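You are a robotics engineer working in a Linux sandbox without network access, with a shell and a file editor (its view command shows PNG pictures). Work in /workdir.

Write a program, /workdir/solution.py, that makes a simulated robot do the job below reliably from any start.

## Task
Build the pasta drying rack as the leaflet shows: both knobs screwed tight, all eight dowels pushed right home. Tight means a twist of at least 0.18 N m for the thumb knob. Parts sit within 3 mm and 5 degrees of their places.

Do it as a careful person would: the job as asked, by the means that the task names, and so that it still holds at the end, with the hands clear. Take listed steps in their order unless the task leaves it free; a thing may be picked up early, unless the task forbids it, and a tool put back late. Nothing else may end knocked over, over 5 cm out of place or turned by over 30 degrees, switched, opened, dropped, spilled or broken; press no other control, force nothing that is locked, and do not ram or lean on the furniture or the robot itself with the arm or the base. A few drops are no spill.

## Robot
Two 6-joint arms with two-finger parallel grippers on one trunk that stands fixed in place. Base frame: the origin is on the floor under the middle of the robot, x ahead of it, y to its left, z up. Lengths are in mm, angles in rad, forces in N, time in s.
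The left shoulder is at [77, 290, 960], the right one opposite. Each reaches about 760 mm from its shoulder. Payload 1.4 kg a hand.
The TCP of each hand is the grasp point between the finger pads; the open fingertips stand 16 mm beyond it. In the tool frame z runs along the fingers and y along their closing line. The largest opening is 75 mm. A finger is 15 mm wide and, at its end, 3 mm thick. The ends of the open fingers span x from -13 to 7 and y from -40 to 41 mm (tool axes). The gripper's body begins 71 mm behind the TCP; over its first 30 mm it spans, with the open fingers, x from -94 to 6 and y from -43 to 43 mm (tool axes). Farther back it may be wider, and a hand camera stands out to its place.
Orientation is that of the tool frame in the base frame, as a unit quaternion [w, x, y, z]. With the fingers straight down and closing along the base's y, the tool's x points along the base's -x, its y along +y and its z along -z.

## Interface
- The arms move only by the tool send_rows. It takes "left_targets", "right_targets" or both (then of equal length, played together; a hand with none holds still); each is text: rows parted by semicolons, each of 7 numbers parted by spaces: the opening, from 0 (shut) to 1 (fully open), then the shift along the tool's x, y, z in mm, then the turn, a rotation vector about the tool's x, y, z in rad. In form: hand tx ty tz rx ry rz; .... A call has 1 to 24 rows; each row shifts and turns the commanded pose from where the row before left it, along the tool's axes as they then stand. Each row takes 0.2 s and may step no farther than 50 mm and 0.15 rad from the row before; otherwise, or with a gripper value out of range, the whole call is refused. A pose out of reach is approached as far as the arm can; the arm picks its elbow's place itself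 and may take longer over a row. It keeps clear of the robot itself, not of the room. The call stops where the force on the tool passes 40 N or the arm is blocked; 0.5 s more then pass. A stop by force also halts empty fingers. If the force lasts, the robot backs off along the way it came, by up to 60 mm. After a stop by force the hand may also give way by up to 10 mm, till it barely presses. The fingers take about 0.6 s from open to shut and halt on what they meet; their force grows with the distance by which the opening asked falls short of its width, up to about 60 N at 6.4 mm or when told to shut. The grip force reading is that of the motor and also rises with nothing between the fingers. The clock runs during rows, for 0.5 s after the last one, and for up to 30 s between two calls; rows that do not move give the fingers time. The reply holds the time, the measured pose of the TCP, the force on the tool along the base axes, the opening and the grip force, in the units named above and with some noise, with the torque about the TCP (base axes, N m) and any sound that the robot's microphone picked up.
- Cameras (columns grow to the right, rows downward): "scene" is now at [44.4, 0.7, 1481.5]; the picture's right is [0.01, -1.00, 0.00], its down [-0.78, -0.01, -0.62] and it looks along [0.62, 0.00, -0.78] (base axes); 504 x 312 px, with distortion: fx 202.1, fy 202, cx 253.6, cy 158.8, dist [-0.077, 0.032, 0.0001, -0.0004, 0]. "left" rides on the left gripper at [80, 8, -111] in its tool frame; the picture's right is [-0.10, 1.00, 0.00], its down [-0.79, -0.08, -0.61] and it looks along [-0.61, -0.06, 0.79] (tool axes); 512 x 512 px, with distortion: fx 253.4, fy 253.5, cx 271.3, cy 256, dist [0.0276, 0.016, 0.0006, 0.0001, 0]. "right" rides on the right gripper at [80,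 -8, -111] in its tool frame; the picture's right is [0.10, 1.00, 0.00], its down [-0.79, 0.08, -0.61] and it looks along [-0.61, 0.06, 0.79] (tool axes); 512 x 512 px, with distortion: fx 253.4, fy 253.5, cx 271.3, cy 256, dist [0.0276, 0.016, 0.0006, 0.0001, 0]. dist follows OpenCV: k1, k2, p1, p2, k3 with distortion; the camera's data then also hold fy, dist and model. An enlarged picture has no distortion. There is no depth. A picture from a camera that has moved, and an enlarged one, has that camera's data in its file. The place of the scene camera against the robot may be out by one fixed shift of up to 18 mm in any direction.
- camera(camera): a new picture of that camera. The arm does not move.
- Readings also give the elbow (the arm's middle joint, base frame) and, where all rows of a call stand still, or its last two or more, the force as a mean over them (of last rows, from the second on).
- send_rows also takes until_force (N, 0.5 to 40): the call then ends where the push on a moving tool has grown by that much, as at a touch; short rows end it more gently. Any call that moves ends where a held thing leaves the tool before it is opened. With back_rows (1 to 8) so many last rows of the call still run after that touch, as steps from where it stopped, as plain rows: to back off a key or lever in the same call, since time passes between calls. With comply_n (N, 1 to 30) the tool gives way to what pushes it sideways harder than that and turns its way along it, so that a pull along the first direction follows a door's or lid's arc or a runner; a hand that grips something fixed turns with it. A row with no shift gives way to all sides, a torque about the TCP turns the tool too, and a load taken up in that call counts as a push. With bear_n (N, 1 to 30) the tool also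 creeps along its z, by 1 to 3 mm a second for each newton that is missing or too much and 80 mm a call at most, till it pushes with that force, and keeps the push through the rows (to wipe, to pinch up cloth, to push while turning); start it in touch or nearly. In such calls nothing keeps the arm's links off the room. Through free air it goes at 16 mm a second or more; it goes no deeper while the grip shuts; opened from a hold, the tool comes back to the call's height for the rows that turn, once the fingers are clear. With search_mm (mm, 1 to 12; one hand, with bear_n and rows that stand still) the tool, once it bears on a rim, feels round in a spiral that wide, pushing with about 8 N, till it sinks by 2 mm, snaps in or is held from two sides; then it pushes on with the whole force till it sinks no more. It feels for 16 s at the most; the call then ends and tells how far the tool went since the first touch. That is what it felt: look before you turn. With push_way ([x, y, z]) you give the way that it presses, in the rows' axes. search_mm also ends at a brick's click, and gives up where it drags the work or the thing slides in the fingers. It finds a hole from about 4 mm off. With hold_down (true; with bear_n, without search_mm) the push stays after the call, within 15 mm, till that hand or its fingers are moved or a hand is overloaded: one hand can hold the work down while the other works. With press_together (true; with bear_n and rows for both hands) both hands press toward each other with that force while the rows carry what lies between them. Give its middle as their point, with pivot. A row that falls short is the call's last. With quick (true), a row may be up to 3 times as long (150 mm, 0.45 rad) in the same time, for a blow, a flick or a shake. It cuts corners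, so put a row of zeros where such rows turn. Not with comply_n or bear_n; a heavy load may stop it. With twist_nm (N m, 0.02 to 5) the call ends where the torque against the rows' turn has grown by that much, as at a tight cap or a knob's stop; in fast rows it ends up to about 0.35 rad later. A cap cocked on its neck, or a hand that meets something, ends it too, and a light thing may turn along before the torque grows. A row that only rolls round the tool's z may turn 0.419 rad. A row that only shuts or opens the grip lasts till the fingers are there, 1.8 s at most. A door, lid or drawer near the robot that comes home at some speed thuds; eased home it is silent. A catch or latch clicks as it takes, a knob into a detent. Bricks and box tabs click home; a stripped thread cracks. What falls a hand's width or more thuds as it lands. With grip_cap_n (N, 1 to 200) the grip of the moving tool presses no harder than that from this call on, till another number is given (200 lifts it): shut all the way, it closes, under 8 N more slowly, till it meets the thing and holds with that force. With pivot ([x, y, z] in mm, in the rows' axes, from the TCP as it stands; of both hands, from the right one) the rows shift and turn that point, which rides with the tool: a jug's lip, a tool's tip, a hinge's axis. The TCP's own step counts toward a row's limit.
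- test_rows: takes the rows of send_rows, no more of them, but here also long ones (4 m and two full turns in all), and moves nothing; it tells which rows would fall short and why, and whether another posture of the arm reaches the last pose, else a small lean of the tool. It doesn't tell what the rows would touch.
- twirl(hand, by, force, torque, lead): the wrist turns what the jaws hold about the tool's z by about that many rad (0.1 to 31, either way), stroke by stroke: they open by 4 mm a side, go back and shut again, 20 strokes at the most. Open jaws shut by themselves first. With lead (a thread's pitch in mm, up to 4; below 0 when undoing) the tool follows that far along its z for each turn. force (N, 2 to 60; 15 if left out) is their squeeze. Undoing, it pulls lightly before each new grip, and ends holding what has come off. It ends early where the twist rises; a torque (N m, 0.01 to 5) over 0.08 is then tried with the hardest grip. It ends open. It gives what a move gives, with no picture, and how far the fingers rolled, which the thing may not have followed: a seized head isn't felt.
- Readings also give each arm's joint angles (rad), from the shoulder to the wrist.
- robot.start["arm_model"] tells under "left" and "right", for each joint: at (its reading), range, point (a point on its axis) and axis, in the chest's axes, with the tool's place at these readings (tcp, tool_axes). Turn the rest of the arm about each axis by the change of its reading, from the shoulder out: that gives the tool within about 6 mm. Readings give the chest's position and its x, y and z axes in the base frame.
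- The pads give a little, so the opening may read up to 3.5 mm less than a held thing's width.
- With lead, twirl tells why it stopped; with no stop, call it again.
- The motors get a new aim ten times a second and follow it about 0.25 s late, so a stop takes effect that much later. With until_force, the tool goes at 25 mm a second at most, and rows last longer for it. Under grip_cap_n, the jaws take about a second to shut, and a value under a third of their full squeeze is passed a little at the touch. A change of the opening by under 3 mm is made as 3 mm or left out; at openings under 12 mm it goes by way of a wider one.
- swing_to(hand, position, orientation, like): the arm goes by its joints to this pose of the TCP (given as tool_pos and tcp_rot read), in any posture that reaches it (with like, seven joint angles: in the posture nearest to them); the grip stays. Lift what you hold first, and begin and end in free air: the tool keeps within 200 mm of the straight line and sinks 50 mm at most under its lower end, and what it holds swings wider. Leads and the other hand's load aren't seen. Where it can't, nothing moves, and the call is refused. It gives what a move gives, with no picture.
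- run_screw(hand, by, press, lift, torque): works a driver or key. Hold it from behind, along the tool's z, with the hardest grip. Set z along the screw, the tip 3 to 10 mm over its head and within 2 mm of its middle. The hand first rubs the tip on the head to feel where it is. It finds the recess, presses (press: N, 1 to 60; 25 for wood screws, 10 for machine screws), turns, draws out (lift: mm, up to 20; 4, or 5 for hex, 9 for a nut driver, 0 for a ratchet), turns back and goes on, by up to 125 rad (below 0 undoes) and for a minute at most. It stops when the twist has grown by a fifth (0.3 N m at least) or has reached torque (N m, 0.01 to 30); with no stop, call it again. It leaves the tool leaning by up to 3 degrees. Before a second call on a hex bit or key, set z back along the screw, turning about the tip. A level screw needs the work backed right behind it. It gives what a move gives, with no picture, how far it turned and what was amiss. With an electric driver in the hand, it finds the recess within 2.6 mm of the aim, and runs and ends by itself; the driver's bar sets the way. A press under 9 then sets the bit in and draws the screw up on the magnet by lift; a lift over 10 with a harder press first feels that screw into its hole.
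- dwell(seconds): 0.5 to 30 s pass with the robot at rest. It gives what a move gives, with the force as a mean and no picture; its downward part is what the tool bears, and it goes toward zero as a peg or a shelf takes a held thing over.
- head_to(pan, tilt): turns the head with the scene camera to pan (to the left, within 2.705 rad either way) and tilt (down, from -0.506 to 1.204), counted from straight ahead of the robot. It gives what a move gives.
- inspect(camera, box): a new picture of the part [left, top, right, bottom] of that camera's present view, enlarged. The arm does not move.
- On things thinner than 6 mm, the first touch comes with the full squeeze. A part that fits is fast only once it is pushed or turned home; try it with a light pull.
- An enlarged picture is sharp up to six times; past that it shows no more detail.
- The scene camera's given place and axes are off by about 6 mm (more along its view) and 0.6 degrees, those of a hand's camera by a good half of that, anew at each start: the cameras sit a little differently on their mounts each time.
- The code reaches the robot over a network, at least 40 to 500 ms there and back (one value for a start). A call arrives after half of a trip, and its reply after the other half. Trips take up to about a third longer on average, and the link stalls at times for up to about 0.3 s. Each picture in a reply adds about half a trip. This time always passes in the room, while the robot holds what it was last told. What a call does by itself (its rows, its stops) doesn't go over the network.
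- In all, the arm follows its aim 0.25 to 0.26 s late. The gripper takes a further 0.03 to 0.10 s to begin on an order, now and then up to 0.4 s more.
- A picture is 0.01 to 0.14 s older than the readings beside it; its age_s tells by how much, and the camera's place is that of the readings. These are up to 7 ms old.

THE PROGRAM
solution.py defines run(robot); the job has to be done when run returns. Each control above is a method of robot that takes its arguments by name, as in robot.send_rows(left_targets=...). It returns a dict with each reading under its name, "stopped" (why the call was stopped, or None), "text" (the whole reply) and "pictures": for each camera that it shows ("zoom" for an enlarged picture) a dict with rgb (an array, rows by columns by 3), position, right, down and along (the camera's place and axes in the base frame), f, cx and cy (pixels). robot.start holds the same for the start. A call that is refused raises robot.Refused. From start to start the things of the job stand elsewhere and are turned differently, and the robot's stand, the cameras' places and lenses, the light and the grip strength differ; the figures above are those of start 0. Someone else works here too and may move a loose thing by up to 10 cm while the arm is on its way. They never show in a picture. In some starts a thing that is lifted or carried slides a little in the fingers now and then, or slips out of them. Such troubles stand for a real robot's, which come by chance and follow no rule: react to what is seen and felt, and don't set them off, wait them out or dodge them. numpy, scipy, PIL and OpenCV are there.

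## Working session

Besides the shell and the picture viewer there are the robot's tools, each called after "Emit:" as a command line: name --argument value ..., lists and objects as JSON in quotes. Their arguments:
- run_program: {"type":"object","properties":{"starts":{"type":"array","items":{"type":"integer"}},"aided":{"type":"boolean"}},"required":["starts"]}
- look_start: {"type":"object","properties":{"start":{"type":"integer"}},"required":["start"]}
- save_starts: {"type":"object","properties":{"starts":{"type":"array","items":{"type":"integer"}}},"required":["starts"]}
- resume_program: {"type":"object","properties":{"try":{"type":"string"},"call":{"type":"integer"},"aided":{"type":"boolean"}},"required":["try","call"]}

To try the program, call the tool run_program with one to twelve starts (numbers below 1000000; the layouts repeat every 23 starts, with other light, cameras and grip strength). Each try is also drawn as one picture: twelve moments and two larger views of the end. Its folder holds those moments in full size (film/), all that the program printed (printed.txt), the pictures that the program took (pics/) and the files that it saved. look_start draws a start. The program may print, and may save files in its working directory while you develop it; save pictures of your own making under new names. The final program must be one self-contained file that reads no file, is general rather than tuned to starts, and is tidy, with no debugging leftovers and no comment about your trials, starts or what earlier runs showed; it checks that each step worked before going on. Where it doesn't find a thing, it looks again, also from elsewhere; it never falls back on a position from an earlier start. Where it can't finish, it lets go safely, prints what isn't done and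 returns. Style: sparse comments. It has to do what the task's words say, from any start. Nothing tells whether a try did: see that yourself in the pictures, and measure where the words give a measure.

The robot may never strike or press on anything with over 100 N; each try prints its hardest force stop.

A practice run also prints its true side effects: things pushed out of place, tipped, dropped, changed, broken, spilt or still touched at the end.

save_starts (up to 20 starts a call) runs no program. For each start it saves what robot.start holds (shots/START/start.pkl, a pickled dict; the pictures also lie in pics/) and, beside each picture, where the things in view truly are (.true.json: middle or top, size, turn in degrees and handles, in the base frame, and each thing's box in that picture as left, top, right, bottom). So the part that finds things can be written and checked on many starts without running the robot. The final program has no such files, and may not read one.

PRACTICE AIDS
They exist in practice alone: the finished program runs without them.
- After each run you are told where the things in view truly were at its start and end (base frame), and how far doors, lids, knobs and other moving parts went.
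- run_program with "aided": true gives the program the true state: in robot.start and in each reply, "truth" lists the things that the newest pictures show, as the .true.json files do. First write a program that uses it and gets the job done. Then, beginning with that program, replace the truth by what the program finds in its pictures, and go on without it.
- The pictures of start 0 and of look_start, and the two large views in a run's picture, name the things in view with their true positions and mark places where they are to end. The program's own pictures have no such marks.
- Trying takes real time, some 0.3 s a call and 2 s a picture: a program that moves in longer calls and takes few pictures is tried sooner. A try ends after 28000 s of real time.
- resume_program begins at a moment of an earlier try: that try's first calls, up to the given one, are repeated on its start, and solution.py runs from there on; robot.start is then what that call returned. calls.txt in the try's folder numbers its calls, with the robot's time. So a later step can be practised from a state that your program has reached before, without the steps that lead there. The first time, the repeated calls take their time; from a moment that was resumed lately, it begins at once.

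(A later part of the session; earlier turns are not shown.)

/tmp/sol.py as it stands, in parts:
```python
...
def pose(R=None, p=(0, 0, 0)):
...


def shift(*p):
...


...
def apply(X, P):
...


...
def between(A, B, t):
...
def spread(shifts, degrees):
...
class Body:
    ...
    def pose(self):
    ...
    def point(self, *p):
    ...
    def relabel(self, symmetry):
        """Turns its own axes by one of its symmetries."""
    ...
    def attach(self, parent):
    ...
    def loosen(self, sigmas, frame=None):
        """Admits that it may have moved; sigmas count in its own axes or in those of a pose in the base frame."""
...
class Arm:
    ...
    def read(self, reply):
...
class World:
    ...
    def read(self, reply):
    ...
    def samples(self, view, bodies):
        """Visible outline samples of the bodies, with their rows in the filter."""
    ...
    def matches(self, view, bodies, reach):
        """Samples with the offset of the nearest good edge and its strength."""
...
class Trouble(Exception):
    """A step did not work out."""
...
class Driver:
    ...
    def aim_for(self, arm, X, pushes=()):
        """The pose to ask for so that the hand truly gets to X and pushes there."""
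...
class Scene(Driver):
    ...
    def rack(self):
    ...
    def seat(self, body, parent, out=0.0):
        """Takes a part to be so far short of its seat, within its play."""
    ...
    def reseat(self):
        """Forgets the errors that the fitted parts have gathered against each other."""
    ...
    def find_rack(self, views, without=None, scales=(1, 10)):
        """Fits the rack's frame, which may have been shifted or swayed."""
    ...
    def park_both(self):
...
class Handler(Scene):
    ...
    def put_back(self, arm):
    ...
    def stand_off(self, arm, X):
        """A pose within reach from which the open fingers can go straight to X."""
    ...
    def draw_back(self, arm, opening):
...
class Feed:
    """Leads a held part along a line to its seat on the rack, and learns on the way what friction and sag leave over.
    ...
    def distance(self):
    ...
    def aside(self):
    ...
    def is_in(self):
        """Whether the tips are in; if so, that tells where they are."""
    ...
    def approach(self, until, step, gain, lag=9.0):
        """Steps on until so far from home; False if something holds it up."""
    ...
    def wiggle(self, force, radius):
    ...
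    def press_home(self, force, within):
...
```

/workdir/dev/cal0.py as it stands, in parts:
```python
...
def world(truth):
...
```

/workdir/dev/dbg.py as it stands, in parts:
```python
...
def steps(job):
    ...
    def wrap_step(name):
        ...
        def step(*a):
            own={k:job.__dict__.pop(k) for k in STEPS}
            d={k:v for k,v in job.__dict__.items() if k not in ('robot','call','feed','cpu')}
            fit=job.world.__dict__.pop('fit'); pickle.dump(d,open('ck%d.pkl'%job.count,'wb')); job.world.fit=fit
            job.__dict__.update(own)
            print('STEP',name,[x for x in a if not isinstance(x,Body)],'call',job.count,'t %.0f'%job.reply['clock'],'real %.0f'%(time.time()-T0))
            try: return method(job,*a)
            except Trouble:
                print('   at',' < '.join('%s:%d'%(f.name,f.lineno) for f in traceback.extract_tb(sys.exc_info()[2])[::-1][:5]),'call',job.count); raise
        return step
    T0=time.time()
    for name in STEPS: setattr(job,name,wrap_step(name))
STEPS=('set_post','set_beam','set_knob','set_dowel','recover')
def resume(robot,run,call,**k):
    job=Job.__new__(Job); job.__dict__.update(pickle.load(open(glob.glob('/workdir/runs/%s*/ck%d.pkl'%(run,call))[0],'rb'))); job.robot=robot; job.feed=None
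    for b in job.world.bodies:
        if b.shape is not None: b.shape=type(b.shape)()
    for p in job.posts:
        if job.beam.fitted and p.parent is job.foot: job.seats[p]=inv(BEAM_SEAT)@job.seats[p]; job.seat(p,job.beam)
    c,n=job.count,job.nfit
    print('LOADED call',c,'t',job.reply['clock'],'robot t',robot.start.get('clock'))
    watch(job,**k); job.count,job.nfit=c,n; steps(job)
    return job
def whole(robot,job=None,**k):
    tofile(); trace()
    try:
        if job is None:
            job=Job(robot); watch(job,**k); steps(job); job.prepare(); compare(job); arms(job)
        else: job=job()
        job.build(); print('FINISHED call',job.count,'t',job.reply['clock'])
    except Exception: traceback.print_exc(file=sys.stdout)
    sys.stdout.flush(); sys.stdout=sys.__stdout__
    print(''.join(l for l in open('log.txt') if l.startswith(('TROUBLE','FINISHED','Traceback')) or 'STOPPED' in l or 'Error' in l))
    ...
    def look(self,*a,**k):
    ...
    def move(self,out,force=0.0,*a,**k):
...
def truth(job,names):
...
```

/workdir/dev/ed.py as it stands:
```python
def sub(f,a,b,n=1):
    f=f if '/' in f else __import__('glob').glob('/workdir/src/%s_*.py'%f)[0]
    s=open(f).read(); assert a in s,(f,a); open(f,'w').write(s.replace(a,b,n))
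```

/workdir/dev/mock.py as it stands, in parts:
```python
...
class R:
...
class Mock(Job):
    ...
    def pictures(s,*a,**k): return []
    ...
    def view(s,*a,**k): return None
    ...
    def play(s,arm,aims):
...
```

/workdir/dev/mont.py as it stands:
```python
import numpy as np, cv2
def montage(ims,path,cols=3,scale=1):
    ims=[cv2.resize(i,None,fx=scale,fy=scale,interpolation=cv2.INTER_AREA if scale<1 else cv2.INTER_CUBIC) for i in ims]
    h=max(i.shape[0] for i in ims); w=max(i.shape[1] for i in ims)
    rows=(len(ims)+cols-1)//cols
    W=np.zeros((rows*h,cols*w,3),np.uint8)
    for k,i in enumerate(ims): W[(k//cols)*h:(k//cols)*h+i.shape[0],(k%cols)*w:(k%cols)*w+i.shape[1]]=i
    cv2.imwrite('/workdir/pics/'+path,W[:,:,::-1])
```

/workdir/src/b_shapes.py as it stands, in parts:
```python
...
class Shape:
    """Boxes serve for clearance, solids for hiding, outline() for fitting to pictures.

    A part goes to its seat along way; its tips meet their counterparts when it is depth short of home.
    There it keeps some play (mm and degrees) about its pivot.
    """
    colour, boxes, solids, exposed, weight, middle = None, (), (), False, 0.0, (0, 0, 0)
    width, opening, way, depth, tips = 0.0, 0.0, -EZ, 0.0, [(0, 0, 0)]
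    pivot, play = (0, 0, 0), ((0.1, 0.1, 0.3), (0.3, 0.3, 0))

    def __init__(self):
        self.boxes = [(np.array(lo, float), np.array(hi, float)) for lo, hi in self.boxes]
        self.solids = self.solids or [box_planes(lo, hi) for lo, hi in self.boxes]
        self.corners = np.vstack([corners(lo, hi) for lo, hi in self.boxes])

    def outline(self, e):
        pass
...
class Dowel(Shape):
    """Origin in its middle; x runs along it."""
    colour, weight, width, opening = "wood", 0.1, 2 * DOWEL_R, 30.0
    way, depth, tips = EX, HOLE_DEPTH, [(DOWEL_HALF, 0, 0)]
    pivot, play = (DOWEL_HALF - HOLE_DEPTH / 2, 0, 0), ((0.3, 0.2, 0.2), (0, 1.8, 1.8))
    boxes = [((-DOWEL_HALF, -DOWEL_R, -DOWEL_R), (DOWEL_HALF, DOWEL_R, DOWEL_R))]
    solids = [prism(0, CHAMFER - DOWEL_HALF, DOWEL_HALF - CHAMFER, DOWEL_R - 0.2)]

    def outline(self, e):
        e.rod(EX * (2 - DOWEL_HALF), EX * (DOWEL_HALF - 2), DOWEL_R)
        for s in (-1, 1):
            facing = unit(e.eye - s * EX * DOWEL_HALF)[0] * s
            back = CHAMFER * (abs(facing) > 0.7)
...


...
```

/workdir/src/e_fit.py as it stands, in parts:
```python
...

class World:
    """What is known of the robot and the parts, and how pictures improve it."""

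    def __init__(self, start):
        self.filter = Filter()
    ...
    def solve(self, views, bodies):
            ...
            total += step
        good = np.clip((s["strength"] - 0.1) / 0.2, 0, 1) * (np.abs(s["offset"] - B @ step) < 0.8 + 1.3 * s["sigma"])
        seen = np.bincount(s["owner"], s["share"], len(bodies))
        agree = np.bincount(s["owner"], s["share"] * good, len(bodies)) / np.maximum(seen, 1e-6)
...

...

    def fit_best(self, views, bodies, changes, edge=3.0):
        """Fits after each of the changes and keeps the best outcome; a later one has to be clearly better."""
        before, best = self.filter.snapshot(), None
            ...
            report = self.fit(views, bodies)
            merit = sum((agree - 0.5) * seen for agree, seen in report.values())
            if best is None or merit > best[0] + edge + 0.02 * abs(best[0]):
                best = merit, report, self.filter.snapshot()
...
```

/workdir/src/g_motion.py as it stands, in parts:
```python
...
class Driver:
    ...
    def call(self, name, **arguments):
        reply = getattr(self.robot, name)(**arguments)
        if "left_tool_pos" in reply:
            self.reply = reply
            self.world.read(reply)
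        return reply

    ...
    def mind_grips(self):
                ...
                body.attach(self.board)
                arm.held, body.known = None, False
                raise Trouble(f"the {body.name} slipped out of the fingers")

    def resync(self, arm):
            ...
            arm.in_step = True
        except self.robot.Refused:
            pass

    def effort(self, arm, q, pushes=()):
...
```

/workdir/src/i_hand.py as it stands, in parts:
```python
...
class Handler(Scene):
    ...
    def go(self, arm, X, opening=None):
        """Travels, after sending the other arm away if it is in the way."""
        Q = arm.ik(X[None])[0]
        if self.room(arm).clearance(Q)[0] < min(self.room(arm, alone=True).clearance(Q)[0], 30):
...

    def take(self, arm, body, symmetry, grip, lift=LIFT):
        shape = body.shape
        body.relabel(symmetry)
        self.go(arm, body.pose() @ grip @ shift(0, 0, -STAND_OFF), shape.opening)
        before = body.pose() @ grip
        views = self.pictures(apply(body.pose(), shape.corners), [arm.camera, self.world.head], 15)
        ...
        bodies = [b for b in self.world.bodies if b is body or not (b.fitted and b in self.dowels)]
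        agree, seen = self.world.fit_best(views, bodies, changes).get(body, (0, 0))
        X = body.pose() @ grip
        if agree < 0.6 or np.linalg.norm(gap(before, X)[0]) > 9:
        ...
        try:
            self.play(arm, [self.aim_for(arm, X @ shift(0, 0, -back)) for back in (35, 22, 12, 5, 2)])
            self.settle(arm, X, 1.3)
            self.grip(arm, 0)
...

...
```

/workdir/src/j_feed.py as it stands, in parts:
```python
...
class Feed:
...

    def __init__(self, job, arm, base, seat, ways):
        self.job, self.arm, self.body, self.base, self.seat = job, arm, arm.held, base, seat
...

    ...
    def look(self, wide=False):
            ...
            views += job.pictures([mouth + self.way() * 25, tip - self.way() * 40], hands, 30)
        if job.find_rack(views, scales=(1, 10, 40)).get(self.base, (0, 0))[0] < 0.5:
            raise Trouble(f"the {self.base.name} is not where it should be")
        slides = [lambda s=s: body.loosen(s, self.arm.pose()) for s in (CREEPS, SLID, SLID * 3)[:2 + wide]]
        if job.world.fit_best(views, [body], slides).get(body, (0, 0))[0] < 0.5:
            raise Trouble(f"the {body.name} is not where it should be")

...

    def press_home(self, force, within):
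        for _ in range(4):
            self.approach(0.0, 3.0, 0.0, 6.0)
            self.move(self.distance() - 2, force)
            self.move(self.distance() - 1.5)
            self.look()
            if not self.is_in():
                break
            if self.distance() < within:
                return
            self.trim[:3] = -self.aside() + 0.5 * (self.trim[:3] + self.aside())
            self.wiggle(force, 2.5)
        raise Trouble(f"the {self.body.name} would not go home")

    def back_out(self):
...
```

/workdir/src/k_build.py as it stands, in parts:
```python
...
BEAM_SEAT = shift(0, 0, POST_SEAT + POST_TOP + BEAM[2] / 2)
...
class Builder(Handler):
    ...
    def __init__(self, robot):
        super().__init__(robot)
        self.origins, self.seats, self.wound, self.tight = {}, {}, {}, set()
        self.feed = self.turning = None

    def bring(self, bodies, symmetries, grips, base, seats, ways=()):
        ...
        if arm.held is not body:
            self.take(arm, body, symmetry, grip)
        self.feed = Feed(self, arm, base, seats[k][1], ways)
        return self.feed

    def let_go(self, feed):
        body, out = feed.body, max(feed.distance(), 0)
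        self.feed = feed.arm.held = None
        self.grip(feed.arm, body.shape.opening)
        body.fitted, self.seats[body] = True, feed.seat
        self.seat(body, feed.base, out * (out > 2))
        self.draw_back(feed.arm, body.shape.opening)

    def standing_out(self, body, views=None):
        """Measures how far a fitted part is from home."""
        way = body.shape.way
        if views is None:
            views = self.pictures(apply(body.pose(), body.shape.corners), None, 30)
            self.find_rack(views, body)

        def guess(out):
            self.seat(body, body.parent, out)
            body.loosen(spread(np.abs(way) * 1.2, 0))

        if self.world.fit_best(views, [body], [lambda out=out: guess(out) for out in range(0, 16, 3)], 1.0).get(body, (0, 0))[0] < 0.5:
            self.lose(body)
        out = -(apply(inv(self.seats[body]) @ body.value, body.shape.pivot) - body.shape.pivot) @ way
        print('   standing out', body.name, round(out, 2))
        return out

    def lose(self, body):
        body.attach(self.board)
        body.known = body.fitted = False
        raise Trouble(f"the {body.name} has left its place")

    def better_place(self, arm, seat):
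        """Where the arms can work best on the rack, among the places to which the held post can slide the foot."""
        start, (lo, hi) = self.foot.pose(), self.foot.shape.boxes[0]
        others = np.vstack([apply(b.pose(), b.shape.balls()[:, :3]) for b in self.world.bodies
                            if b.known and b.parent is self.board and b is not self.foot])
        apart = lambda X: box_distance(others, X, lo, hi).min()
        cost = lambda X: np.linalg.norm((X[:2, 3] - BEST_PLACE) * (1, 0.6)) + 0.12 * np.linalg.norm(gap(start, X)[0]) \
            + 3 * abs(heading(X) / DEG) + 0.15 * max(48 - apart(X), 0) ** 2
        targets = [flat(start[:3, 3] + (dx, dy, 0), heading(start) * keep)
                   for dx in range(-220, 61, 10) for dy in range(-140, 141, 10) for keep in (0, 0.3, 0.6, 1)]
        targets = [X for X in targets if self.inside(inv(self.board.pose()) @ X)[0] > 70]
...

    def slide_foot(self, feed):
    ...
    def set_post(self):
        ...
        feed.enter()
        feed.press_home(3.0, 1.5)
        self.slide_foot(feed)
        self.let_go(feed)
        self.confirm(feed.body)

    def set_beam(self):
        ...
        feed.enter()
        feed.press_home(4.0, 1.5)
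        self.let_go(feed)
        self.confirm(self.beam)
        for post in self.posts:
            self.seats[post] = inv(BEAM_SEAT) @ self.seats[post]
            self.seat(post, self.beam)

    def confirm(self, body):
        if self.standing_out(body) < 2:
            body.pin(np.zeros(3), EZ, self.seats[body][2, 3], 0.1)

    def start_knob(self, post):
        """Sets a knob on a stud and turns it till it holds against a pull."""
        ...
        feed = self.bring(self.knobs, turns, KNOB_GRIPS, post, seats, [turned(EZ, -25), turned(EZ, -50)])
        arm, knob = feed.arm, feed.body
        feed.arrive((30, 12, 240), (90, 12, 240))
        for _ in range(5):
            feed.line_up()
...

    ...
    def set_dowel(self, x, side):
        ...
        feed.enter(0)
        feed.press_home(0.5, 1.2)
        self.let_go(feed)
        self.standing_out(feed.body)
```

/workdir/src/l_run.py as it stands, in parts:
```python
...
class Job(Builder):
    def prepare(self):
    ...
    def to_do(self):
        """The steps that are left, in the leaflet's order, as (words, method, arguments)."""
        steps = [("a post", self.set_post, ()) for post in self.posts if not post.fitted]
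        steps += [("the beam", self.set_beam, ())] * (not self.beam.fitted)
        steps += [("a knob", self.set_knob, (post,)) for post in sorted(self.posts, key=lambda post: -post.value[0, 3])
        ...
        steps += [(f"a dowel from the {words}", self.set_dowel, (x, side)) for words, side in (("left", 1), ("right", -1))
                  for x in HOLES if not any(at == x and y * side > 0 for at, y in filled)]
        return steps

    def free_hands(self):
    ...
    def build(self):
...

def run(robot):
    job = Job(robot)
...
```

```bash
cd /workdir; sed -n '/STEP set_dowel \[21.0, 1\] call 719/,/STEP recover/p' runs/045_start4/log.txt | grep -v "  fit" | cut -c1-170 | tail -52; cat dev/mock.py
```

```text
  [754] F0 out 13.2 dist 17.4 aside [ 0.1  0.  -1.3] ang [-0.4  0.1 -0.1] trim [ 0.4 -0.  -1.4] [ 0.3  0.  -0. ] F [-5.6  3.6 -1.6] w 10.9
  [755] F0 out 11.2 dist 16.6 aside [-0.1  0.  -1.2] ang [-0.6 -0.  -0.3] trim [ 0.4 -0.  -1.4] [ 0.3  0.  -0. ] F [-2.8  1.7 -0.1] w 10.9
  [756] F0 out 9.2 dist 15.4 aside [ 0.1  0.  -1.5] ang [-0.7  0.1 -0.4] trim [ 0.4 -0.  -1.4] [ 0.3  0.  -0. ] F [-4.3  4.1 -0.8] w 10.9
  [757] F0 out 7.2 dist 14.7 aside [ 0.2  0.  -1.5] ang [-0.9  0.1 -0.5] trim [ 0.4 -0.  -1.4] [ 0.3  0.  -0. ] F [-4.4  3.5 -0.3] w 10.9
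  [758] F0 out 13.2 dist 15.0 aside [ 0.4  0.  -1.9] ang [-0.9  0.1 -0.3] trim [ 0.2 -0.   0.1] [ 0.3  0.  -0. ] F [0.4 0.3 1.7] w 10.9
   look dist 20.3 aside [-0.1  0.  -0.5] doubt 0.28 in hand [4.2 0.6 3.3] [   0.1 -164.5    0.8]
  [762] F0 out 24.0 dist 21.2 aside [-0.4  0.  -0.5] ang [-0.4  0.3  0. ] trim [ 0.2 -0.   0.1] [ 0.3  0.  -0. ] F [ 0.4 -1.   0.6] w 10.9
  [763] F0 out 35.0 dist 33.0 aside [ 0.3 -0.1  3.9] ang [-0.7 -0.1  0.1] trim [ 0.4 -0.  -1.4] [ 0.3  0.  -0. ] F [ 8.5 -4.7  1.7] w 10.9
  [764] F0 out 33.0 dist 33.2 aside [ 0.5 -0.1  3.5] ang [-0.7 -0.1  0.1] trim [ 0.5 -0.  -0. ] [ 0. -0. -0.] F [-5.6  3.4 -3.3] w 10.9
  [765] F0 out 31.0 dist 31.5 aside [ 0.8 -0.1  2.3] ang [-0.1 -0.   0.2] trim [ 0.7 -0.1  1.2] [-0.2 -0.   0. ] F [ 2.  -0.3  0. ] w 10.9
  [766] F0 out 29.0 dist 30.3 aside [-1.2  0.  -1.8] ang [ 0.1  0.1 -0.2] trim [ 1.  -0.1  2. ] [-0.2 -0.1  0.1] F [-3.9  2.3 -2.5] w 10.9
  [767] F0 out 27.0 dist 29.1 aside [-1.   0.  -1.5] ang [ 0.2  0.  -0.3] trim [ 0.6 -0.1  1.4] [-0.2 -0.   0. ] F [ 3.  -1.5 -0.1] w 10.9
  [768] F0 out 25.0 dist 27.3 aside [ 0.1  0.  -1.2] ang [ 0.2 -0.1 -0.1] trim [ 0.2 -0.   0.8] [-0.1 -0.  -0.1] F [-2.   1.2 -1. ] w 10.9
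  [769] F0 out 23.8 dist 25.6 aside [-0.2  0.  -1.3] ang [ 0.2  0.  -0.1] trim [ 0.2 -0.   0.6] [-0.1 -0.  -0.1] F [-4.1  2.7 -2.1] w 10.9
  [770] F0 out 22.6 dist 24.4 aside [-0.5  0.  -0.7] ang [ 0.1 -0.1  0.1] trim [ 0.2 -0.   0.3] [-0.1 -0.  -0.1] F [-3.3  1.  -0.2] w 10.9
  [771] F0 out 21.4 dist 23.4 aside [-0.1  0.  -0.8] ang [ 0.1 -0.1  0.1] trim [ 0.1 -0.   0.1] [-0.  -0.  -0.1] F [-1.2  1.8 -0.7] w 10.9
  [772] F0 out 20.2 dist 22.1 aside [-0.1  0.  -1. ] ang [ 0.2 -0.2  0.2] trim [ 0.1 -0.  -0. ] [-0.  -0.1 -0.1] F [-2.5  1.2 -2.5] w 10.9
  [773] F0 out 18.2 dist 19.9 aside [ 0.7  0.  -0.9] ang [ 0.2 -0.2  0.2] trim [ 0.1 -0.  -0. ] [-0.  -0.1 -0.1] F [-2.1  1.3 -0.8] w 10.9
  [774] F0 out 16.2 dist 17.9 aside [ 0.1  0.  -1.1] ang [0.1 0.1 0.3] trim [ 0.1 -0.  -0. ] [-0.  -0.1 -0.1] F [ 3.4 -1.2  1.9] w 10.9
  [775] F0 out 14.2 dist 16.7 aside [ 0.5  0.  -0.8] ang [0.1 0.1 0.1] trim [ 0.1 -0.  -0. ] [-0.  -0.1 -0.1] F [-5.9  3.4 -2.7] w 10.9
  [776] F0 out 12.2 dist 15.6 aside [ 0.7  0.  -0.8] ang [0.  0.1 0.1] trim [ 0.1 -0.  -0. ] [-0.  -0.1 -0.1] F [-2.6  1.3 -1.9] w 10.9
  [777] F0 out 10.2 dist 11.4 aside [ 0.2  0.  -0.2] ang [ 0.   0.2 -0. ] trim [ 0.1 -0.  -0. ] [-0.  -0.1 -0.1] F [-8.7  4.7 -3.7] w 10.9
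  [778] F0 out 9.9 dist 11.4 aside [ 0.5  0.  -0.6] ang [0.  0.1 0.2] trim [-0.2 -0.   0.2] [-0.  -0.1 -0.1] F [-1.5  2.  -1.8] w 10.9
   look dist 7.4 aside [ 0.5 -0.  -0.8] doubt 0.40 in hand [4.1 0.6 3.5] [   0.2 -164.7    0.8]
  [782] F0 out 6.9 dist 5.3 aside [-0.5  0.  -1.3] ang [-0.4  0.4  0.2] trim [-0.2 -0.   0.2] [-0.  -0.1 -0.1] F [ 2.  -0.4 -0.5] w 10.9
  [783] F0 out 3.9 dist 5.2 aside [-0.5  0.  -1. ] ang [-0.3  0.3  0.1] trim [-0.2 -0.   0.2] [-0.  -0.1 -0.1] F [-1.2  0.2 -0.4] w 10.9
  [784] F0 out 0.9 dist 4.1 aside [-0.2  0.  -0.7] ang [-0.3  0.2 -0. ] trim [-0.2 -0.   0.2] [-0.  -0.1 -0.1] F [-3.2  2.6 -1.1] w 10.9
  [785] F0 out -2.1 dist 0.1 aside [-0.1  0.  -0.8] ang [-0.3  0.1 -0. ] trim [-0.2 -0.   0.2] [-0.  -0.1 -0.1] F [-3.6  2.6 -1.2] w 10.9
  [786] F0 out -5.1 dist -0.6 aside [ 0.1  0.  -1. ] ang [-0.3  0.2 -0.2] trim [-0.2 -0.   0.2] [-0.  -0.1 -0.1] F [-3.3  2.4 -1.7] w 10.9
  [787] F0.5 out -2.6 dist -1.1 aside [ 0.2  0.  -1.4] ang [-0.2  0.  -0.1] trim [-0.2 -0.   0.2] [-0.  -0.1 -0.1] F [-0.3  1.   0.3] w 10.9
  [788] F0 out -2.6 dist -0.7 aside [-0.1  0.  -1.1] ang [-0.1  0.  -0.2] trim [-0.2 -0.   0.2] [-0.  -0.1 -0.1] F [ 2.2 -0.2  3.1] w 10.9
   look dist 1.3 aside [ 0.2  0.  -0.5] doubt 0.42 in hand [4.1 0.6 3.7] [   0.2 -164.5    0.7]
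  [792] F0.5 out -1.7 dist 0.3 aside [ 0.   0.  -0.7] ang [-0.1  0.1 -0.1] trim [-0.2 -0.   0.2] [-0.  -0.1 -0.1] F [-2.4  3.1 -1.3] w 10.9
  [794] F0.5 out -2.4 dist -0.4 aside [ 0.1  0.  -0.9] ang [-0.4  0.3 -0.2] trim [-0.2 -0.   0.2] [-0.  -0.1 -0.1] F [0.7 0.  0.8] w 10.9
  [795] F0 out -1.9 dist 0.4 aside [-0.3  0.  -1.1] ang [-0.4  0.4 -0.1] trim [-0.2 -0.   0.2] [-0.  -0.1 -0.1] F [ 7.5 -3.6  3.4] w 10.9
   look dist 1.3 aside [ 0.2  0.  -0.2] doubt 0.43 in hand [4.2 0.6 3.7] [   0.3 -164.4    0.7]
  [799] F0.5 out -1.7 dist 0.2 aside [ 0.1  0.  -1.3] ang [ 0.1  0.3 -0.2] trim [-0.2 -0.   0.1] [-0.  -0.1 -0.1] F [ 5.4 -2.9  2. ] w 10.9
  [801] F0 out -4.7 dist 0.1 aside [-0.3  0.  -0.5] ang [-0.5  0.1 -0.5] trim [-0.2 -0.   0.1] [-0.  -0.1 -0.1] F [-4.   3.5 -1.6] w 10.9
  [802] F0 out -7.7 dist -1.0 aside [-0.1  0.  -0.4] ang [-0.7  0.  -0.7] trim [-0.2 -0.   0.1] [-0.  -0.1 -0.1] F [-2.2  2.9 -1.6] w 10.9
  [803] F0.5 out -3.0 dist -1.1 aside [ 0.2  0.  -0.9] ang [-0.6  0.1 -0.3] trim [-0.2 -0.   0.1] [-0.  -0.1 -0.1] F [ 8.2 -4.5  3.5] w 10.9
  [804] F0 out -2.6 dist -1.2 aside [ 0.2 -0.   0. ] ang [-0.9  0.  -0.2] trim [-0.2 -0.   0.1] [-0.  -0.1 -0.1] F [-7.5  5.4 -2.3] w 10.9
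   look dist 1.2 aside [ 0.1 -0.   0. ] doubt 0.43 in hand [4.2 0.6 3.8] [   0.3 -164.3    0.7]
  [808] F0.5 out -1.8 dist 0.3 aside [-0.1  0.  -0.6] ang [-0.2 -0.  -0.4] trim [-0.1 -0.   0.1] [-0.  -0.1 -0.1] F [-3.9  2.2 -1.1] w 10.9
  [810] F0 out -4.8 dist 0.6 aside [-0.1  0.  -0.3] ang [-0.4 -0.  -0.4] trim [-0.1 -0.   0.1] [-0.  -0.1 -0.1] F [-2.7  2.7 -1.6] w 10.9
  [811] F0 out -7.8 dist 0.4 aside [-0.4  0.  -0.1] ang [-0.7  0.2 -0.6] trim [-0.1 -0.   0.1] [-0.  -0.1 -0.1] F [0.6 0.7 2.4] w 10.9
  [812] F0.5 out -1.6 dist 0.1 aside [-0.   0.  -0.1] ang [-0.7  0.1 -0.4] trim [-0.1 -0.   0.1] [-0.  -0.1 -0.1] F [ 2.  -0.1  1.2] w 10.9
  [813] F0 out -1.4 dist 0.9 aside [-0.3 -0.   0.4] ang [-0.7  0.1 -0.3] trim [-0.1 -0.   0.1] [-0.  -0.1 -0.1] F [-5.   3.3 -1.4] w 10.9
   look dist 1.4 aside [-0.1 -0.   0.8] doubt 0.43 in hand [4.4 0.6 3.8] [   0.3 -164.4    0.7]
  [817] F0.5 out -1.6 dist 0.6 aside [-0.5  0.  -0.3] ang [-0.3  0.1 -0.4] trim [-0.1  0.  -0.2] [-0.  -0.1 -0.1] F [-7.   4.9 -2.7] w 10.9
   at press_home:166 < set_dowel:275 < step:88 call 818
TROUBLE the dowel would not go home
STEP recover [] call 818 t 1154 real 930
"""Runs the planning on the true layouts with a robot that just follows its aims."""
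import sys,json,pickle,time; sys.path.insert(0,'/workdir/src'); sys.path.insert(0,'/workdir/dev')
from dbg import *
def things(s):
    th={}
    for c in ['scene','left','right']:
        for t in json.load(open(f'/workdir/shots/{s}/pics/000_{c}.true.json'))['things']: th[(t['name'],tuple(t['centre']))]=t
    return list(th.values())
class R:
    class Refused(Exception): pass
class Mock(Job):
    def __init__(s,n):
        r=R(); r.start=pickle.load(open(f'/workdir/shots/{n}/start.pkl','rb')); super().__init__(r); s.n=n; s.rows=0; s.calls=0; s.worst=9
        for a in (s.left,s.right): a.value[:]=0; a.cached=None
        s.world.fit=s.world.fit_best=lambda v,b=None,*a:{x:(1,50) for x in s.world.bodies}
        s.world.head=Body(s.world.filter,None,camera_pose(r.start['pictures']['scene']),np.zeros(6),name='scene')
    def prepare(s):
        T=things(s.n); g=lambda n:[t for t in T if t['name'].endswith(n)]
        D=g('dowel'); P=g('post')
        if g('board'): b=g('board')[0]; B=flat((*b['centre'][:2],752),(b['yaw']+90)*DEG)
        else:
            yaw=wrap(P[0]['yaw']*DEG,np.pi/2); p=max(P,key=lambda t:t['centre'][1]); B=flat((*p['centre'][:2],752),yaw)@shift(-100,130,0)
        s.board=s.world.add('board',Board(),None,B,np.zeros(6)); s.list_parts(); z=spread(.1,.1)
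        def put(b,X): b.place(s.board,inv(B)@X,z)
        t=g('foot')[0]; put(s.foot,flat(t['centre'],wrap((t['yaw']+90)*DEG,np.pi)))
        t=g('beam')[0]; put(s.beam,flat(t['centre'],wrap((t['yaw']+90)*DEG,np.pi)))
        for b,y in zip(s.posts,(-130,-210)): put(b,B@shift(100,y,0)); s.world.add('stand',Holder(),s.board,shift(100,y,0),np.zeros(6))
        for b,(x,y) in zip(s.dowels,[(x,y) for x in (-115,-75,-35,5) for y in (300,-300)]):
            put(b,B@flat((x,y,14),np.pi/2)); s.world.add('stand',Rest(),s.board,flat((x,y,0),np.pi/2),np.zeros(6))
        for b,t in zip(s.knobs,g('knob')):
            c=np.array(t['centre'],float)
            if t['tilt']==0 or not REAL: put(b,shift(c[0]+(30 if t['tilt'] and t['tilt']<90 else 0),c[1],752 if c[2]>750 else 740))
            else: put(b,shift(c)@turned(EY,-t['tilt'])@shift(0,0,-8.5))
        s.park_both()
    def offset(s,arm,q,pushes=()): return np.zeros(6)
    def resync(s,arm): pass
    def pictures(s,*a,**k): return []
    def take_stock(s,*a): pass
    def view(s,*a,**k): return None
    def line(s,arm,X,pace=25.0):
        if arm.held is not None and arm.held.name=='knob' and abs(X[2,3]-arm.pose()[2,3]-9.5)<.01: return
        return super().line(arm,X,pace)
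    Feed.holds_fast=lambda s:True
    def twist(s,arm):
        k=[k for k in s.knobs if k.fitted and k not in s.tight][0]
        return 0.1+0.5*(s.wound[k]>5.4*2*np.pi)
    def take(s,arm,body,*a,**k): s.want=body.shape.width; return super().take(arm,body,*a,**k)
    def play(s,arm,aims):
        s.calls+=1; s.rows+=len(aims)
        Q,m=arm.ik(np.array(aims))
        if m.min()<0: print('   !! margin',round(m.min(),3),traceback.extract_stack()[-3].name,traceback.extract_stack()[-2].name)
        arm.aim=aims[-1]; arm.width=max(arm.opening*75,s.want if arm.opening==0 else 0); arm.moved_to(Q[-1],arm.aim)
REAL='real' in sys.argv
if __name__=='__main__':
    import io,contextlib
    for n in [int(a) for a in sys.argv[1:] if a.isdigit()] or range(23):
        j=Mock(n); t=time.time(); buf=io.StringIO()
        with contextlib.redirect_stdout(buf):
            try: j.prepare(); j.build()
            except Trouble as e: print('FAILED',e)
            except Exception: traceback.print_exc(file=buf)
        print('==',n,'foot',j.foot.point().round(),round(heading(j.foot.pose())/DEG),'calls',j.calls,'rows',j.rows,'%.0fs'%(time.time()-t))
        L=[l for l in buf.getvalue().split('\n') if l and not any(k in l for k in ('stroke','yaw ','standing out','rests'))]
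        print('\n'.join(L if 'v' in sys.argv else [l for l in L if 'plan' not in l]))
def culprit(room,q):
    C,r=room.arm.balls(q,room.width,room.load); out=[]
    for X,lo,hi in room.boxes:
        d=box_distance(C[0],X,lo,hi)-r; k=d.argmin(); out.append((round(d[k],1),int(k),C[0,k].round().tolist(),r[k],X[:3,3].round().tolist(),lo.tolist(),hi.tolist()))
    return sorted(out)[:3]
```

```bash
cd /workdir; cat dev/show.py; python3 dev/show.py 045_start15 588 590
```

```text
import sys,glob,cv2
from mont import montage
run=sorted(glob.glob("/workdir/runs/%s*"%sys.argv[1]))[0]
fs=[]
for a in sys.argv[2:]:
    if a.startswith('p'): fs+=sorted(glob.glob(run+'/pics/%03d_*.png'%int(a[1:])))
    elif '_' in a: n,i=a.split('_'); fs+=glob.glob(run+'/ov/%03d_%s.jpg'%(int(n),i))
    else: fs+=sorted(glob.glob(run+'/ov/%03d_*.jpg'%int(a)))
print([f.split('/')[-1] for f in fs])
montage([cv2.imread(f)[:,:,::-1] for f in fs],'m.png',3 if len(fs)!=4 else 2)
['588_0.jpg', '588_1.jpg', '590_0.jpg', '590_1.jpg']
```

View /workdir/pics/m.png

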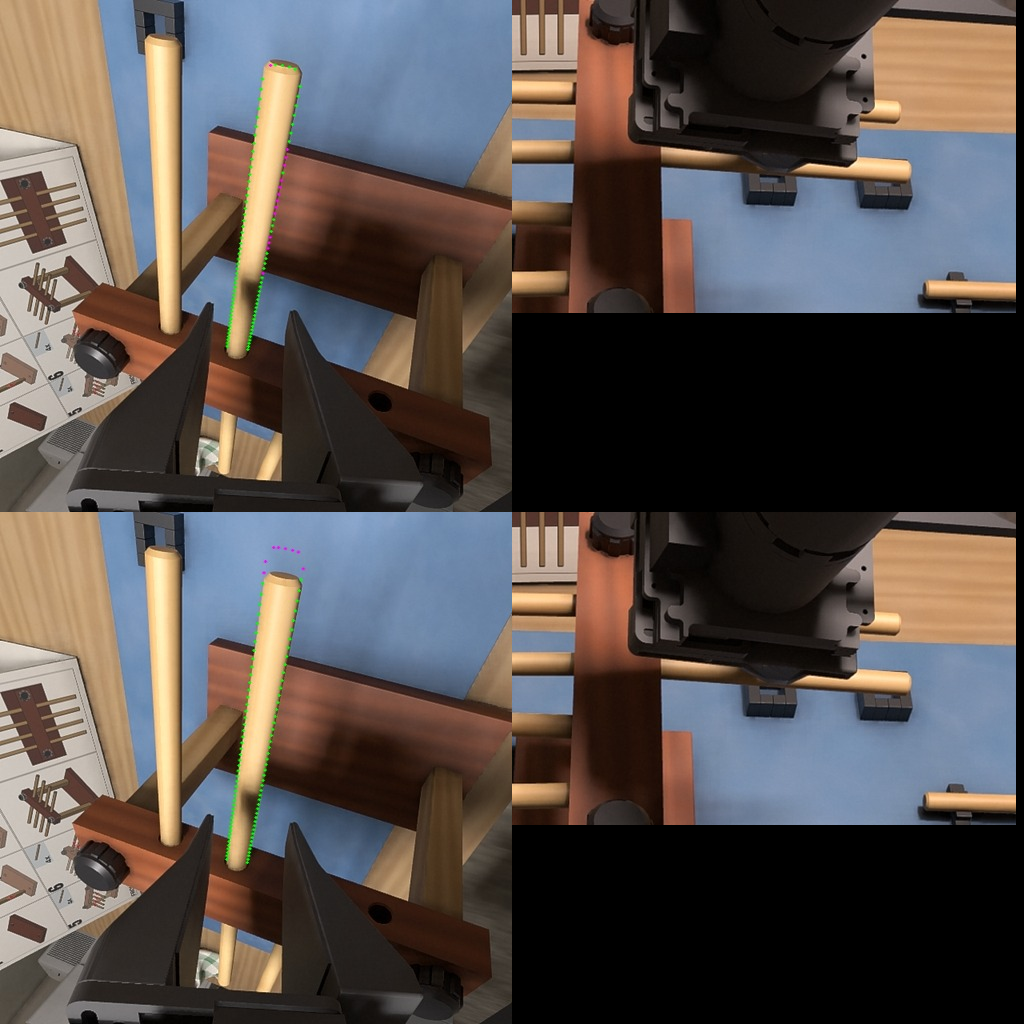

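```bash
cd /workdir/dev; cat > /tmp/e.py <<'EOF'
from ed import sub
sub('e','''    def fit_best(self, views, bodies, changes, edge=3.0):
''','''    def support(self, views, body, way):
        """How well the pictures bear out those edges that tell a body's place along one of its own directions, 0 to 1."""
        sets = [self.matches(view, [body], 3) for view in views]
        s = {key: np.concatenate([one[key] for one in sets]) for key in sets[0]}
        telling = s["share"] * (s["H"][:, body.index][:, :3] @ way) ** 2
        return telling @ borne_out(s, s["offset"]) / max(telling.sum(), 1e-6)

    def fit_best(self, views, bodies, changes, edge=3.0, judge=None):
''')
sub('e','''            merit = sum((agree - 0.5) * seen for agree, seen in report.values())
''','''            merit = judge() if judge else sum((agree - 0.5) * seen for agree, seen in report.values())
''')
sub('e','''        good = np.clip((s["strength"] - 0.1) / 0.2, 0, 1) * (np.abs(s["offset"] - B @ step) < 0.8 + 1.3 * s["sigma"])
''','''        good = borne_out(s, s["offset"] - B @ step)
''')
sub('e','''class World:''','''def borne_out(samples, miss):
    return np.clip((samples["strength"] - 0.1) / 0.2, 0, 1) * (np.abs(miss) < 0.8 + 1.3 * samples["sigma"])


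def agreement(report):
    """The share of all outlines in a fit's report that was found; 0 if too little was in view."""
    seen = sum(seen for _, seen in report.values())
    return sum(agree * seen for agree, seen in report.values()) / seen if seen > 8 else 0.0


class World:''')
sub('b','''    width, opening, way, depth, tips = 0.0, 0.0, -EZ, 0.0, [(0, 0, 0)]
''','''    width, opening, way, depth, push, tips = 0.0, 0.0, -EZ, 0.0, 3.5, [(0, 0, 0)]
''')
sub('b','''    way, depth, tips = EX, HOLE_DEPTH, [(DOWEL_HALF, 0, 0)]''','''    way, depth, push, tips = EX, HOLE_DEPTH, 0.5, [(DOWEL_HALF, 0, 0)]''')
sub('j','''        if job.find_rack(views, scales=(1, 10, 40)).get(self.base, (0, 0))[0] < 0.5:
            raise Trouble(f"the {self.base.name} is not where it should be")
''','''        if agreement(job.find_rack(views, scales=(1, 10, 40))) < 0.55:
            raise Trouble("the rack is not where it should be")
''')
sub('j','''        if job.world.fit_best(views, [body], slides).get(body, (0, 0))[0] < 0.5:''','''        if agreement(job.world.fit_best(views, [body], slides)) < 0.5:''')
sub('j','''    def press_home(self, force, within):
        for _ in range(4):
            self.approach(0.0, 3.0, 0.0, 6.0)
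            self.move(self.distance() - 2, force)
            self.move(self.distance() - 1.5)
            self.look()
            if not self.is_in():
                break
            if self.distance() < within:
                return
            self.trim[:3] = -self.aside() + 0.5 * (self.trim[:3] + self.aside())
            self.wiggle(force, 2.5)
        raise Trouble(f"the {self.body.name} would not go home")
''','''    def press_home(self):
        """Pushes the part home, or at least so far in that it can be let go."""
        for attempt in range(4):
            if attempt:
                self.trim[:3] = -self.aside() + 0.5 * (self.trim[:3] + self.aside())
                self.wiggle(self.shape.push, 2.5)
            self.approach(0.0, 3.0, 0.0, 6.0)
            self.move(self.distance() - 2, self.shape.push)
            self.move(self.distance() - 1.5)
            self.look()
            if not self.is_in() or self.distance() < 1.2 + 0.25 * attempt:
                break
        if self.distance() > self.shape.depth - 9 or np.linalg.norm(self.aside()) > 3:
            raise Trouble(f"the {self.body.name} would not go home")
''')
sub('g','''        reply = getattr(self.robot, name)(**arguments)
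''','''        try:
            reply = getattr(self.robot, name)(**arguments)
        except self.robot.Refused as refusal:
            raise Trouble(f"the robot refused {name}: {refusal}") from refusal
''')
sub('g','''        except self.robot.Refused:
            pass
''','''        except Trouble:
            pass
''')
sub('g','''                arm.held, body.known = None, False
''','''                arm.held, body.known, body.fitted = None, False, False
''')
sub('i','''        """Travels, after sending the other arm away if it is in the way."""
''','''        """Travels, after sending the other arm away if it is in the way."""
''')
sub('i','''    def take(self, arm, body, symmetry, grip, lift=LIFT):
        shape = body.shape
        body.relabel(symmetry)
        self.go(arm, body.pose() @ grip @ shift(0, 0, -STAND_OFF), shape.opening)
''','''    def draw_near(self, arm, body, grip):
        X = self.stand_off(arm, body.pose() @ grip)
        if np.linalg.norm(gap(arm.pose(), X)[0]) > 8:
            self.go(arm, X, body.shape.opening)

    def take(self, arm, body, grip, lift=LIFT):
        shape = body.shape
        self.go(arm, self.stand_off(arm, body.pose() @ grip), shape.opening)
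''')
sub('i','''        agree, seen = self.world.fit_best(views, bodies, changes).get(body, (0, 0))
''','''        agree, _ = self.world.fit_best(views, bodies, changes).get(body, (0, 0))
''')
sub('i','''            self.play(arm, [self.aim_for(arm, X @ shift(0, 0, -back)) for back in (35, 22, 12, 5, 2)])
''','''            self.play(arm, [self.aim_for(arm, between(X, self.stand_off(arm, X), t)) for t in (0.78, 0.5, 0.27, 0.11, 0.04)])
''')
sub('k','''        self.origins, self.seats, self.wound, self.tight = {}, {}, {}, set()
        self.feed = self.turning = None
''','''        self.origins, self.seats, self.holds, self.wound = {}, {}, {}, {}
        self.tight, self.unconfirmed, self.looked_over = set(), set(), False
        self.feed = self.turning = None
''')
sub('k','''            self.take(arm, body, symmetry, grip)
''','''            body.relabel(symmetry)
            self.take(arm, body, grip)
''')
s=open('/workdir/src/k_build.py').read()
a=s.index('    def let_go'); b=s.index('    def better_place')
s=s[:a]+'''    def let_go(self, feed):
        arm, body, out = feed.arm, feed.body, max(feed.distance(), 0)
        self.holds[body], self.seats[body] = (arm, inv(body.value)), feed.seat
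        self.feed = arm.held = None
        self.grip(arm, body.shape.opening)
        body.fitted, self.looked_over = True, False
        self.seat(body, feed.base, out * (out > 2))
        if body not in self.knobs:
            self.unconfirmed.add(body)
        self.draw_back(arm, body.shape.opening)

    def standing_out(self, body, views=None):
        """Measures how far a fitted part is from home; None if it is not to be seen there."""
        way = body.shape.way
        if views is None:
            views = self.pictures(apply(body.pose(), body.shape.corners), None, 30)
            self.find_rack(views, body)

        def guess(out):
            self.seat(body, body.parent, out)
            body.loosen(spread(np.abs(way) * 1.2, 0))

        guesses = [lambda out=out: guess(out) for out in range(0, 16, 3)]
        if agreement(self.world.fit_best(views, [body], guesses, 0.12, lambda: self.world.support(views, body, way))) < 0.5:
            self.seat(body, body.parent)
            return None
        out = -(apply(inv(self.seats[body]) @ body.value, body.shape.pivot) - body.shape.pivot) @ way
        print('   standing out', body.name, round(out, 2), round(self.world.support(views, body, way), 2))
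        return out

    def confirm(self, body):
        """Makes sure that a part is home, and takes hold of it for another push if it is not."""
        arm, grip = self.holds[body]
        self.draw_near(arm, body, grip)
        for limit in (2.0, 2.2, 2.6):
            out = self.standing_out(body)
            if out is None:
                self.park_both()
                out = self.standing_out(body)
            if out is None:
                body.attach(self.board)
                body.known = body.fitted = False
                raise Trouble(f"the {body.name} has left its place")
            if out < limit:
                break
            base = body.parent
            self.take(arm, body, grip, 0)
            self.feed = Feed(self, arm, base, self.seats[body])
            self.feed.look()
            self.feed.press_home()
            self.let_go(self.feed)
        else:
            raise Trouble(f"the {body.name} does not stay home")
        self.unconfirmed.remove(body)
        if body not in self.dowels:
            body.pin(np.zeros(3), EZ, self.seats[body][2, 3], 0.1)
        for post in self.posts if body is self.beam else ():
            self.seats[post] = inv(BEAM_SEAT) @ self.seats[post]
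            self.seat(post, self.beam)

    def look_over(self):
        """A last look at the whole rack, with the hands clear."""
        self.park_both()
        self.reseat()
        views = self.pictures(np.vstack([apply(body.pose(), body.shape.corners) for body in self.rack()]), [self.world.head], 15)
        for side in (1, -1):
            views += self.pictures([self.beam.point(x, side * y, 0) for x in (-110, 110) for y in (-25, 160)], [self.world.head], 10)
        if agreement(self.find_rack(views, scales=(1, 10, 40))) < 0.55:
            raise Trouble("the rack is not where it should be")
        for dowel in self.dowels:
            out = self.standing_out(dowel, views)
            if out is None or out > 2:
                self.unconfirmed.add(dowel)
        self.looked_over = True

'''+s[b:]
a=s.index('    def confirm(self, body):\n        if self.standing'); b=s.index('    def start_knob')
s=s[:a]+s[b:]
open('/workdir/src/k_build.py','w').write(s)
sub('k','''        feed.press_home(3.0, 1.5)
        self.slide_foot(feed)
        self.let_go(feed)
        self.confirm(feed.body)
''','''        feed.press_home()
        if feed.distance() < 2:
            self.slide_foot(feed)
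        self.let_go(feed)
''')
sub('k','''        feed.press_home(4.0, 1.5)
        self.let_go(feed)
        self.confirm(self.beam)
        for post in self.posts:
            self.seats[post] = inv(BEAM_SEAT) @ self.seats[post]
            self.seat(post, self.beam)
''','''        feed.press_home()
        self.let_go(feed)
''')
sub('k','''        feed.press_home(0.5, 1.2)
        self.let_go(feed)
        self.standing_out(feed.body)
''','''        feed.press_home()
        self.let_go(feed)
''')
sub('k','''        arm, knob = feed.arm, feed.body
''','''        arm, knob = feed.arm, feed.body
        self.wound[knob] = 0.0
''')
sub('j','def __init__(self, job, arm, base, seat, ways):','def __init__(self, job, arm, base, seat, ways=()):')
s=open('/workdir/src/l_run.py').read()
s=s.replace('''        steps = [("a post", self.set_post, ()) for post in self.posts if not post.fitted]
''','''        steps = [(f"pushing a {body.name} home", self.confirm, (body,)) for body in self.rack() if body in self.unconfirmed]
        steps += [("a post", self.set_post, ()) for post in self.posts if not post.fitted]
''').replace('''                  for x in HOLES if not any(at == x and y * side > 0 for at, y in filled)]
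        return steps
''','''                  for x in HOLES if not any(at == x and y * side > 0 for at, y in filled)]
        return steps + [("a last look", self.look_over, ())] * (not self.looked_over)
''')
a=s.index('def run(robot)')
s=s[:a].rstrip('\n')+'''

    def stand_down(self):
        """Leaves things as safely as it can."""
        putting_back = [lambda arm=arm: arm.held and self.put_back(arm) for arm in (self.left, self.right)]
        for action in (self.free_hands, *putting_back, self.park_both):
            try:
                action()
            except Trouble as trouble:
                print("While standing down:", trouble)


def run(robot):
    job = Job(robot)
    try:
        job.prepare()
        job.build()
    except Trouble as trouble:
        left = [words for words, _, _ in job.to_do()] if job.board else ["the whole rack"]
        print(f"Stopped because {trouble}. Not done: {', '.join(left) or 'moving the hands clear'}.")
        job.stand_down()
'''
open('/workdir/src/l_run.py','w').write(s)
sub('/workdir/dev/dbg.py',"STEPS=('set_post','set_beam','set_knob','set_dowel','recover')","STEPS=('set_post','set_beam','set_knob','set_dowel','recover','confirm','look_over')")
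sub('/workdir/dev/dbg.py',"""    for p in job.posts:
        if job.beam.fitted and p.parent is job.foot: job.seats[p]=inv(BEAM_SEAT)@job.seats[p]; job.seat(p,job.beam)
""","")
sub('/workdir/dev/dbg.py',"job.build(); print('FINISHED call',job.count,'t',job.reply['clock'])","job.build(); print('FINISHED call',job.count,'t',job.reply['clock']); verdict(job)")
s=open('/workdir/dev/dbg.py').read()+'''
def verdict(job):
    job.view(job.world.head); T=list(job.truth.values()); g=lambda n:[t for t in T if t['name'].endswith(n)]
    if not g('beam'): return
    c=np.array(g('beam')[0]['centre']); R=job.beam.pose()[:3,:3]
    print('FINISHED truth beam',c,'foot',[t['centre'] for t in g('foot')],'knobs z',[t['centre'][2] for t in g('knob')],'dowels',sorted([tuple((R.T@(np.array(t['centre'])-c)).round(1).tolist()) for t in g('dowel')],key=lambda p:(p[1]<0,-p[0])))
'''
open('/workdir/dev/dbg.py','w').write(s)
sub('/workdir/dev/mock.py',"    def pictures(s,*a,**k): return []","    def pictures(s,*a,**k): return []\n    def standing_out(s,*a): return 0")
EOF
python3 - < /tmp/e.py && PYTHONPATH=.:$PYTHONPATH python3 mock.py 0 9 10 3 real; cat ../solution.py
```

```text
== 0 foot [495.   1. 762.] 2 calls 612 rows 2534 10s
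   turned 54
   swing left 29.999999999999996 -18.0 -75.0
   turned 66
   swing left 40.0 6.0 -90.0
== 9 foot [464.  34. 762.] 0 calls 122 rows 344 4s
TROUBLE no knob lies where a hand can bring it to its place
TROUBLE no knob lies where a hand can bring it to its place
TROUBLE no knob lies where a hand can bring it to its place
TROUBLE no knob lies where a hand can bring it to its place
TROUBLE no knob lies where a hand can bring it to its place
TROUBLE no knob lies where a hand can bring it to its place
FAILED no knob lies where a hand can bring it to its place
== 10 foot [458.  -5. 762.] 0 calls 615 rows 2550 18s
   turned 60
   swing right 45.0 63.0 -3.0
   turned 60
   !! margin -0.002 line line
   swing left 40.0 3.0 -93.0
== 3 foot [419.  -1. 762.] 0 calls 225 rows 1107 6s
   turned 66
   swing left 45.0 14.999999999999998 -81.0
TROUBLE no knob lies where a hand can bring it to its place
TROUBLE no knob lies where a hand can bring it to its place
TROUBLE no knob lies where a hand can bring it to its place
TROUBLE no knob lies where a hand can bring it to its place
TROUBLE no knob lies where a hand can bring it to its place
TROUBLE no knob lies where a hand can bring it to its place
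FAILED no knob lies where a hand can bring it to its place
import sys; sys.path.insert(0,'/workdir/dev')
from dbg import *
def run(robot):
    whole(robot)
```

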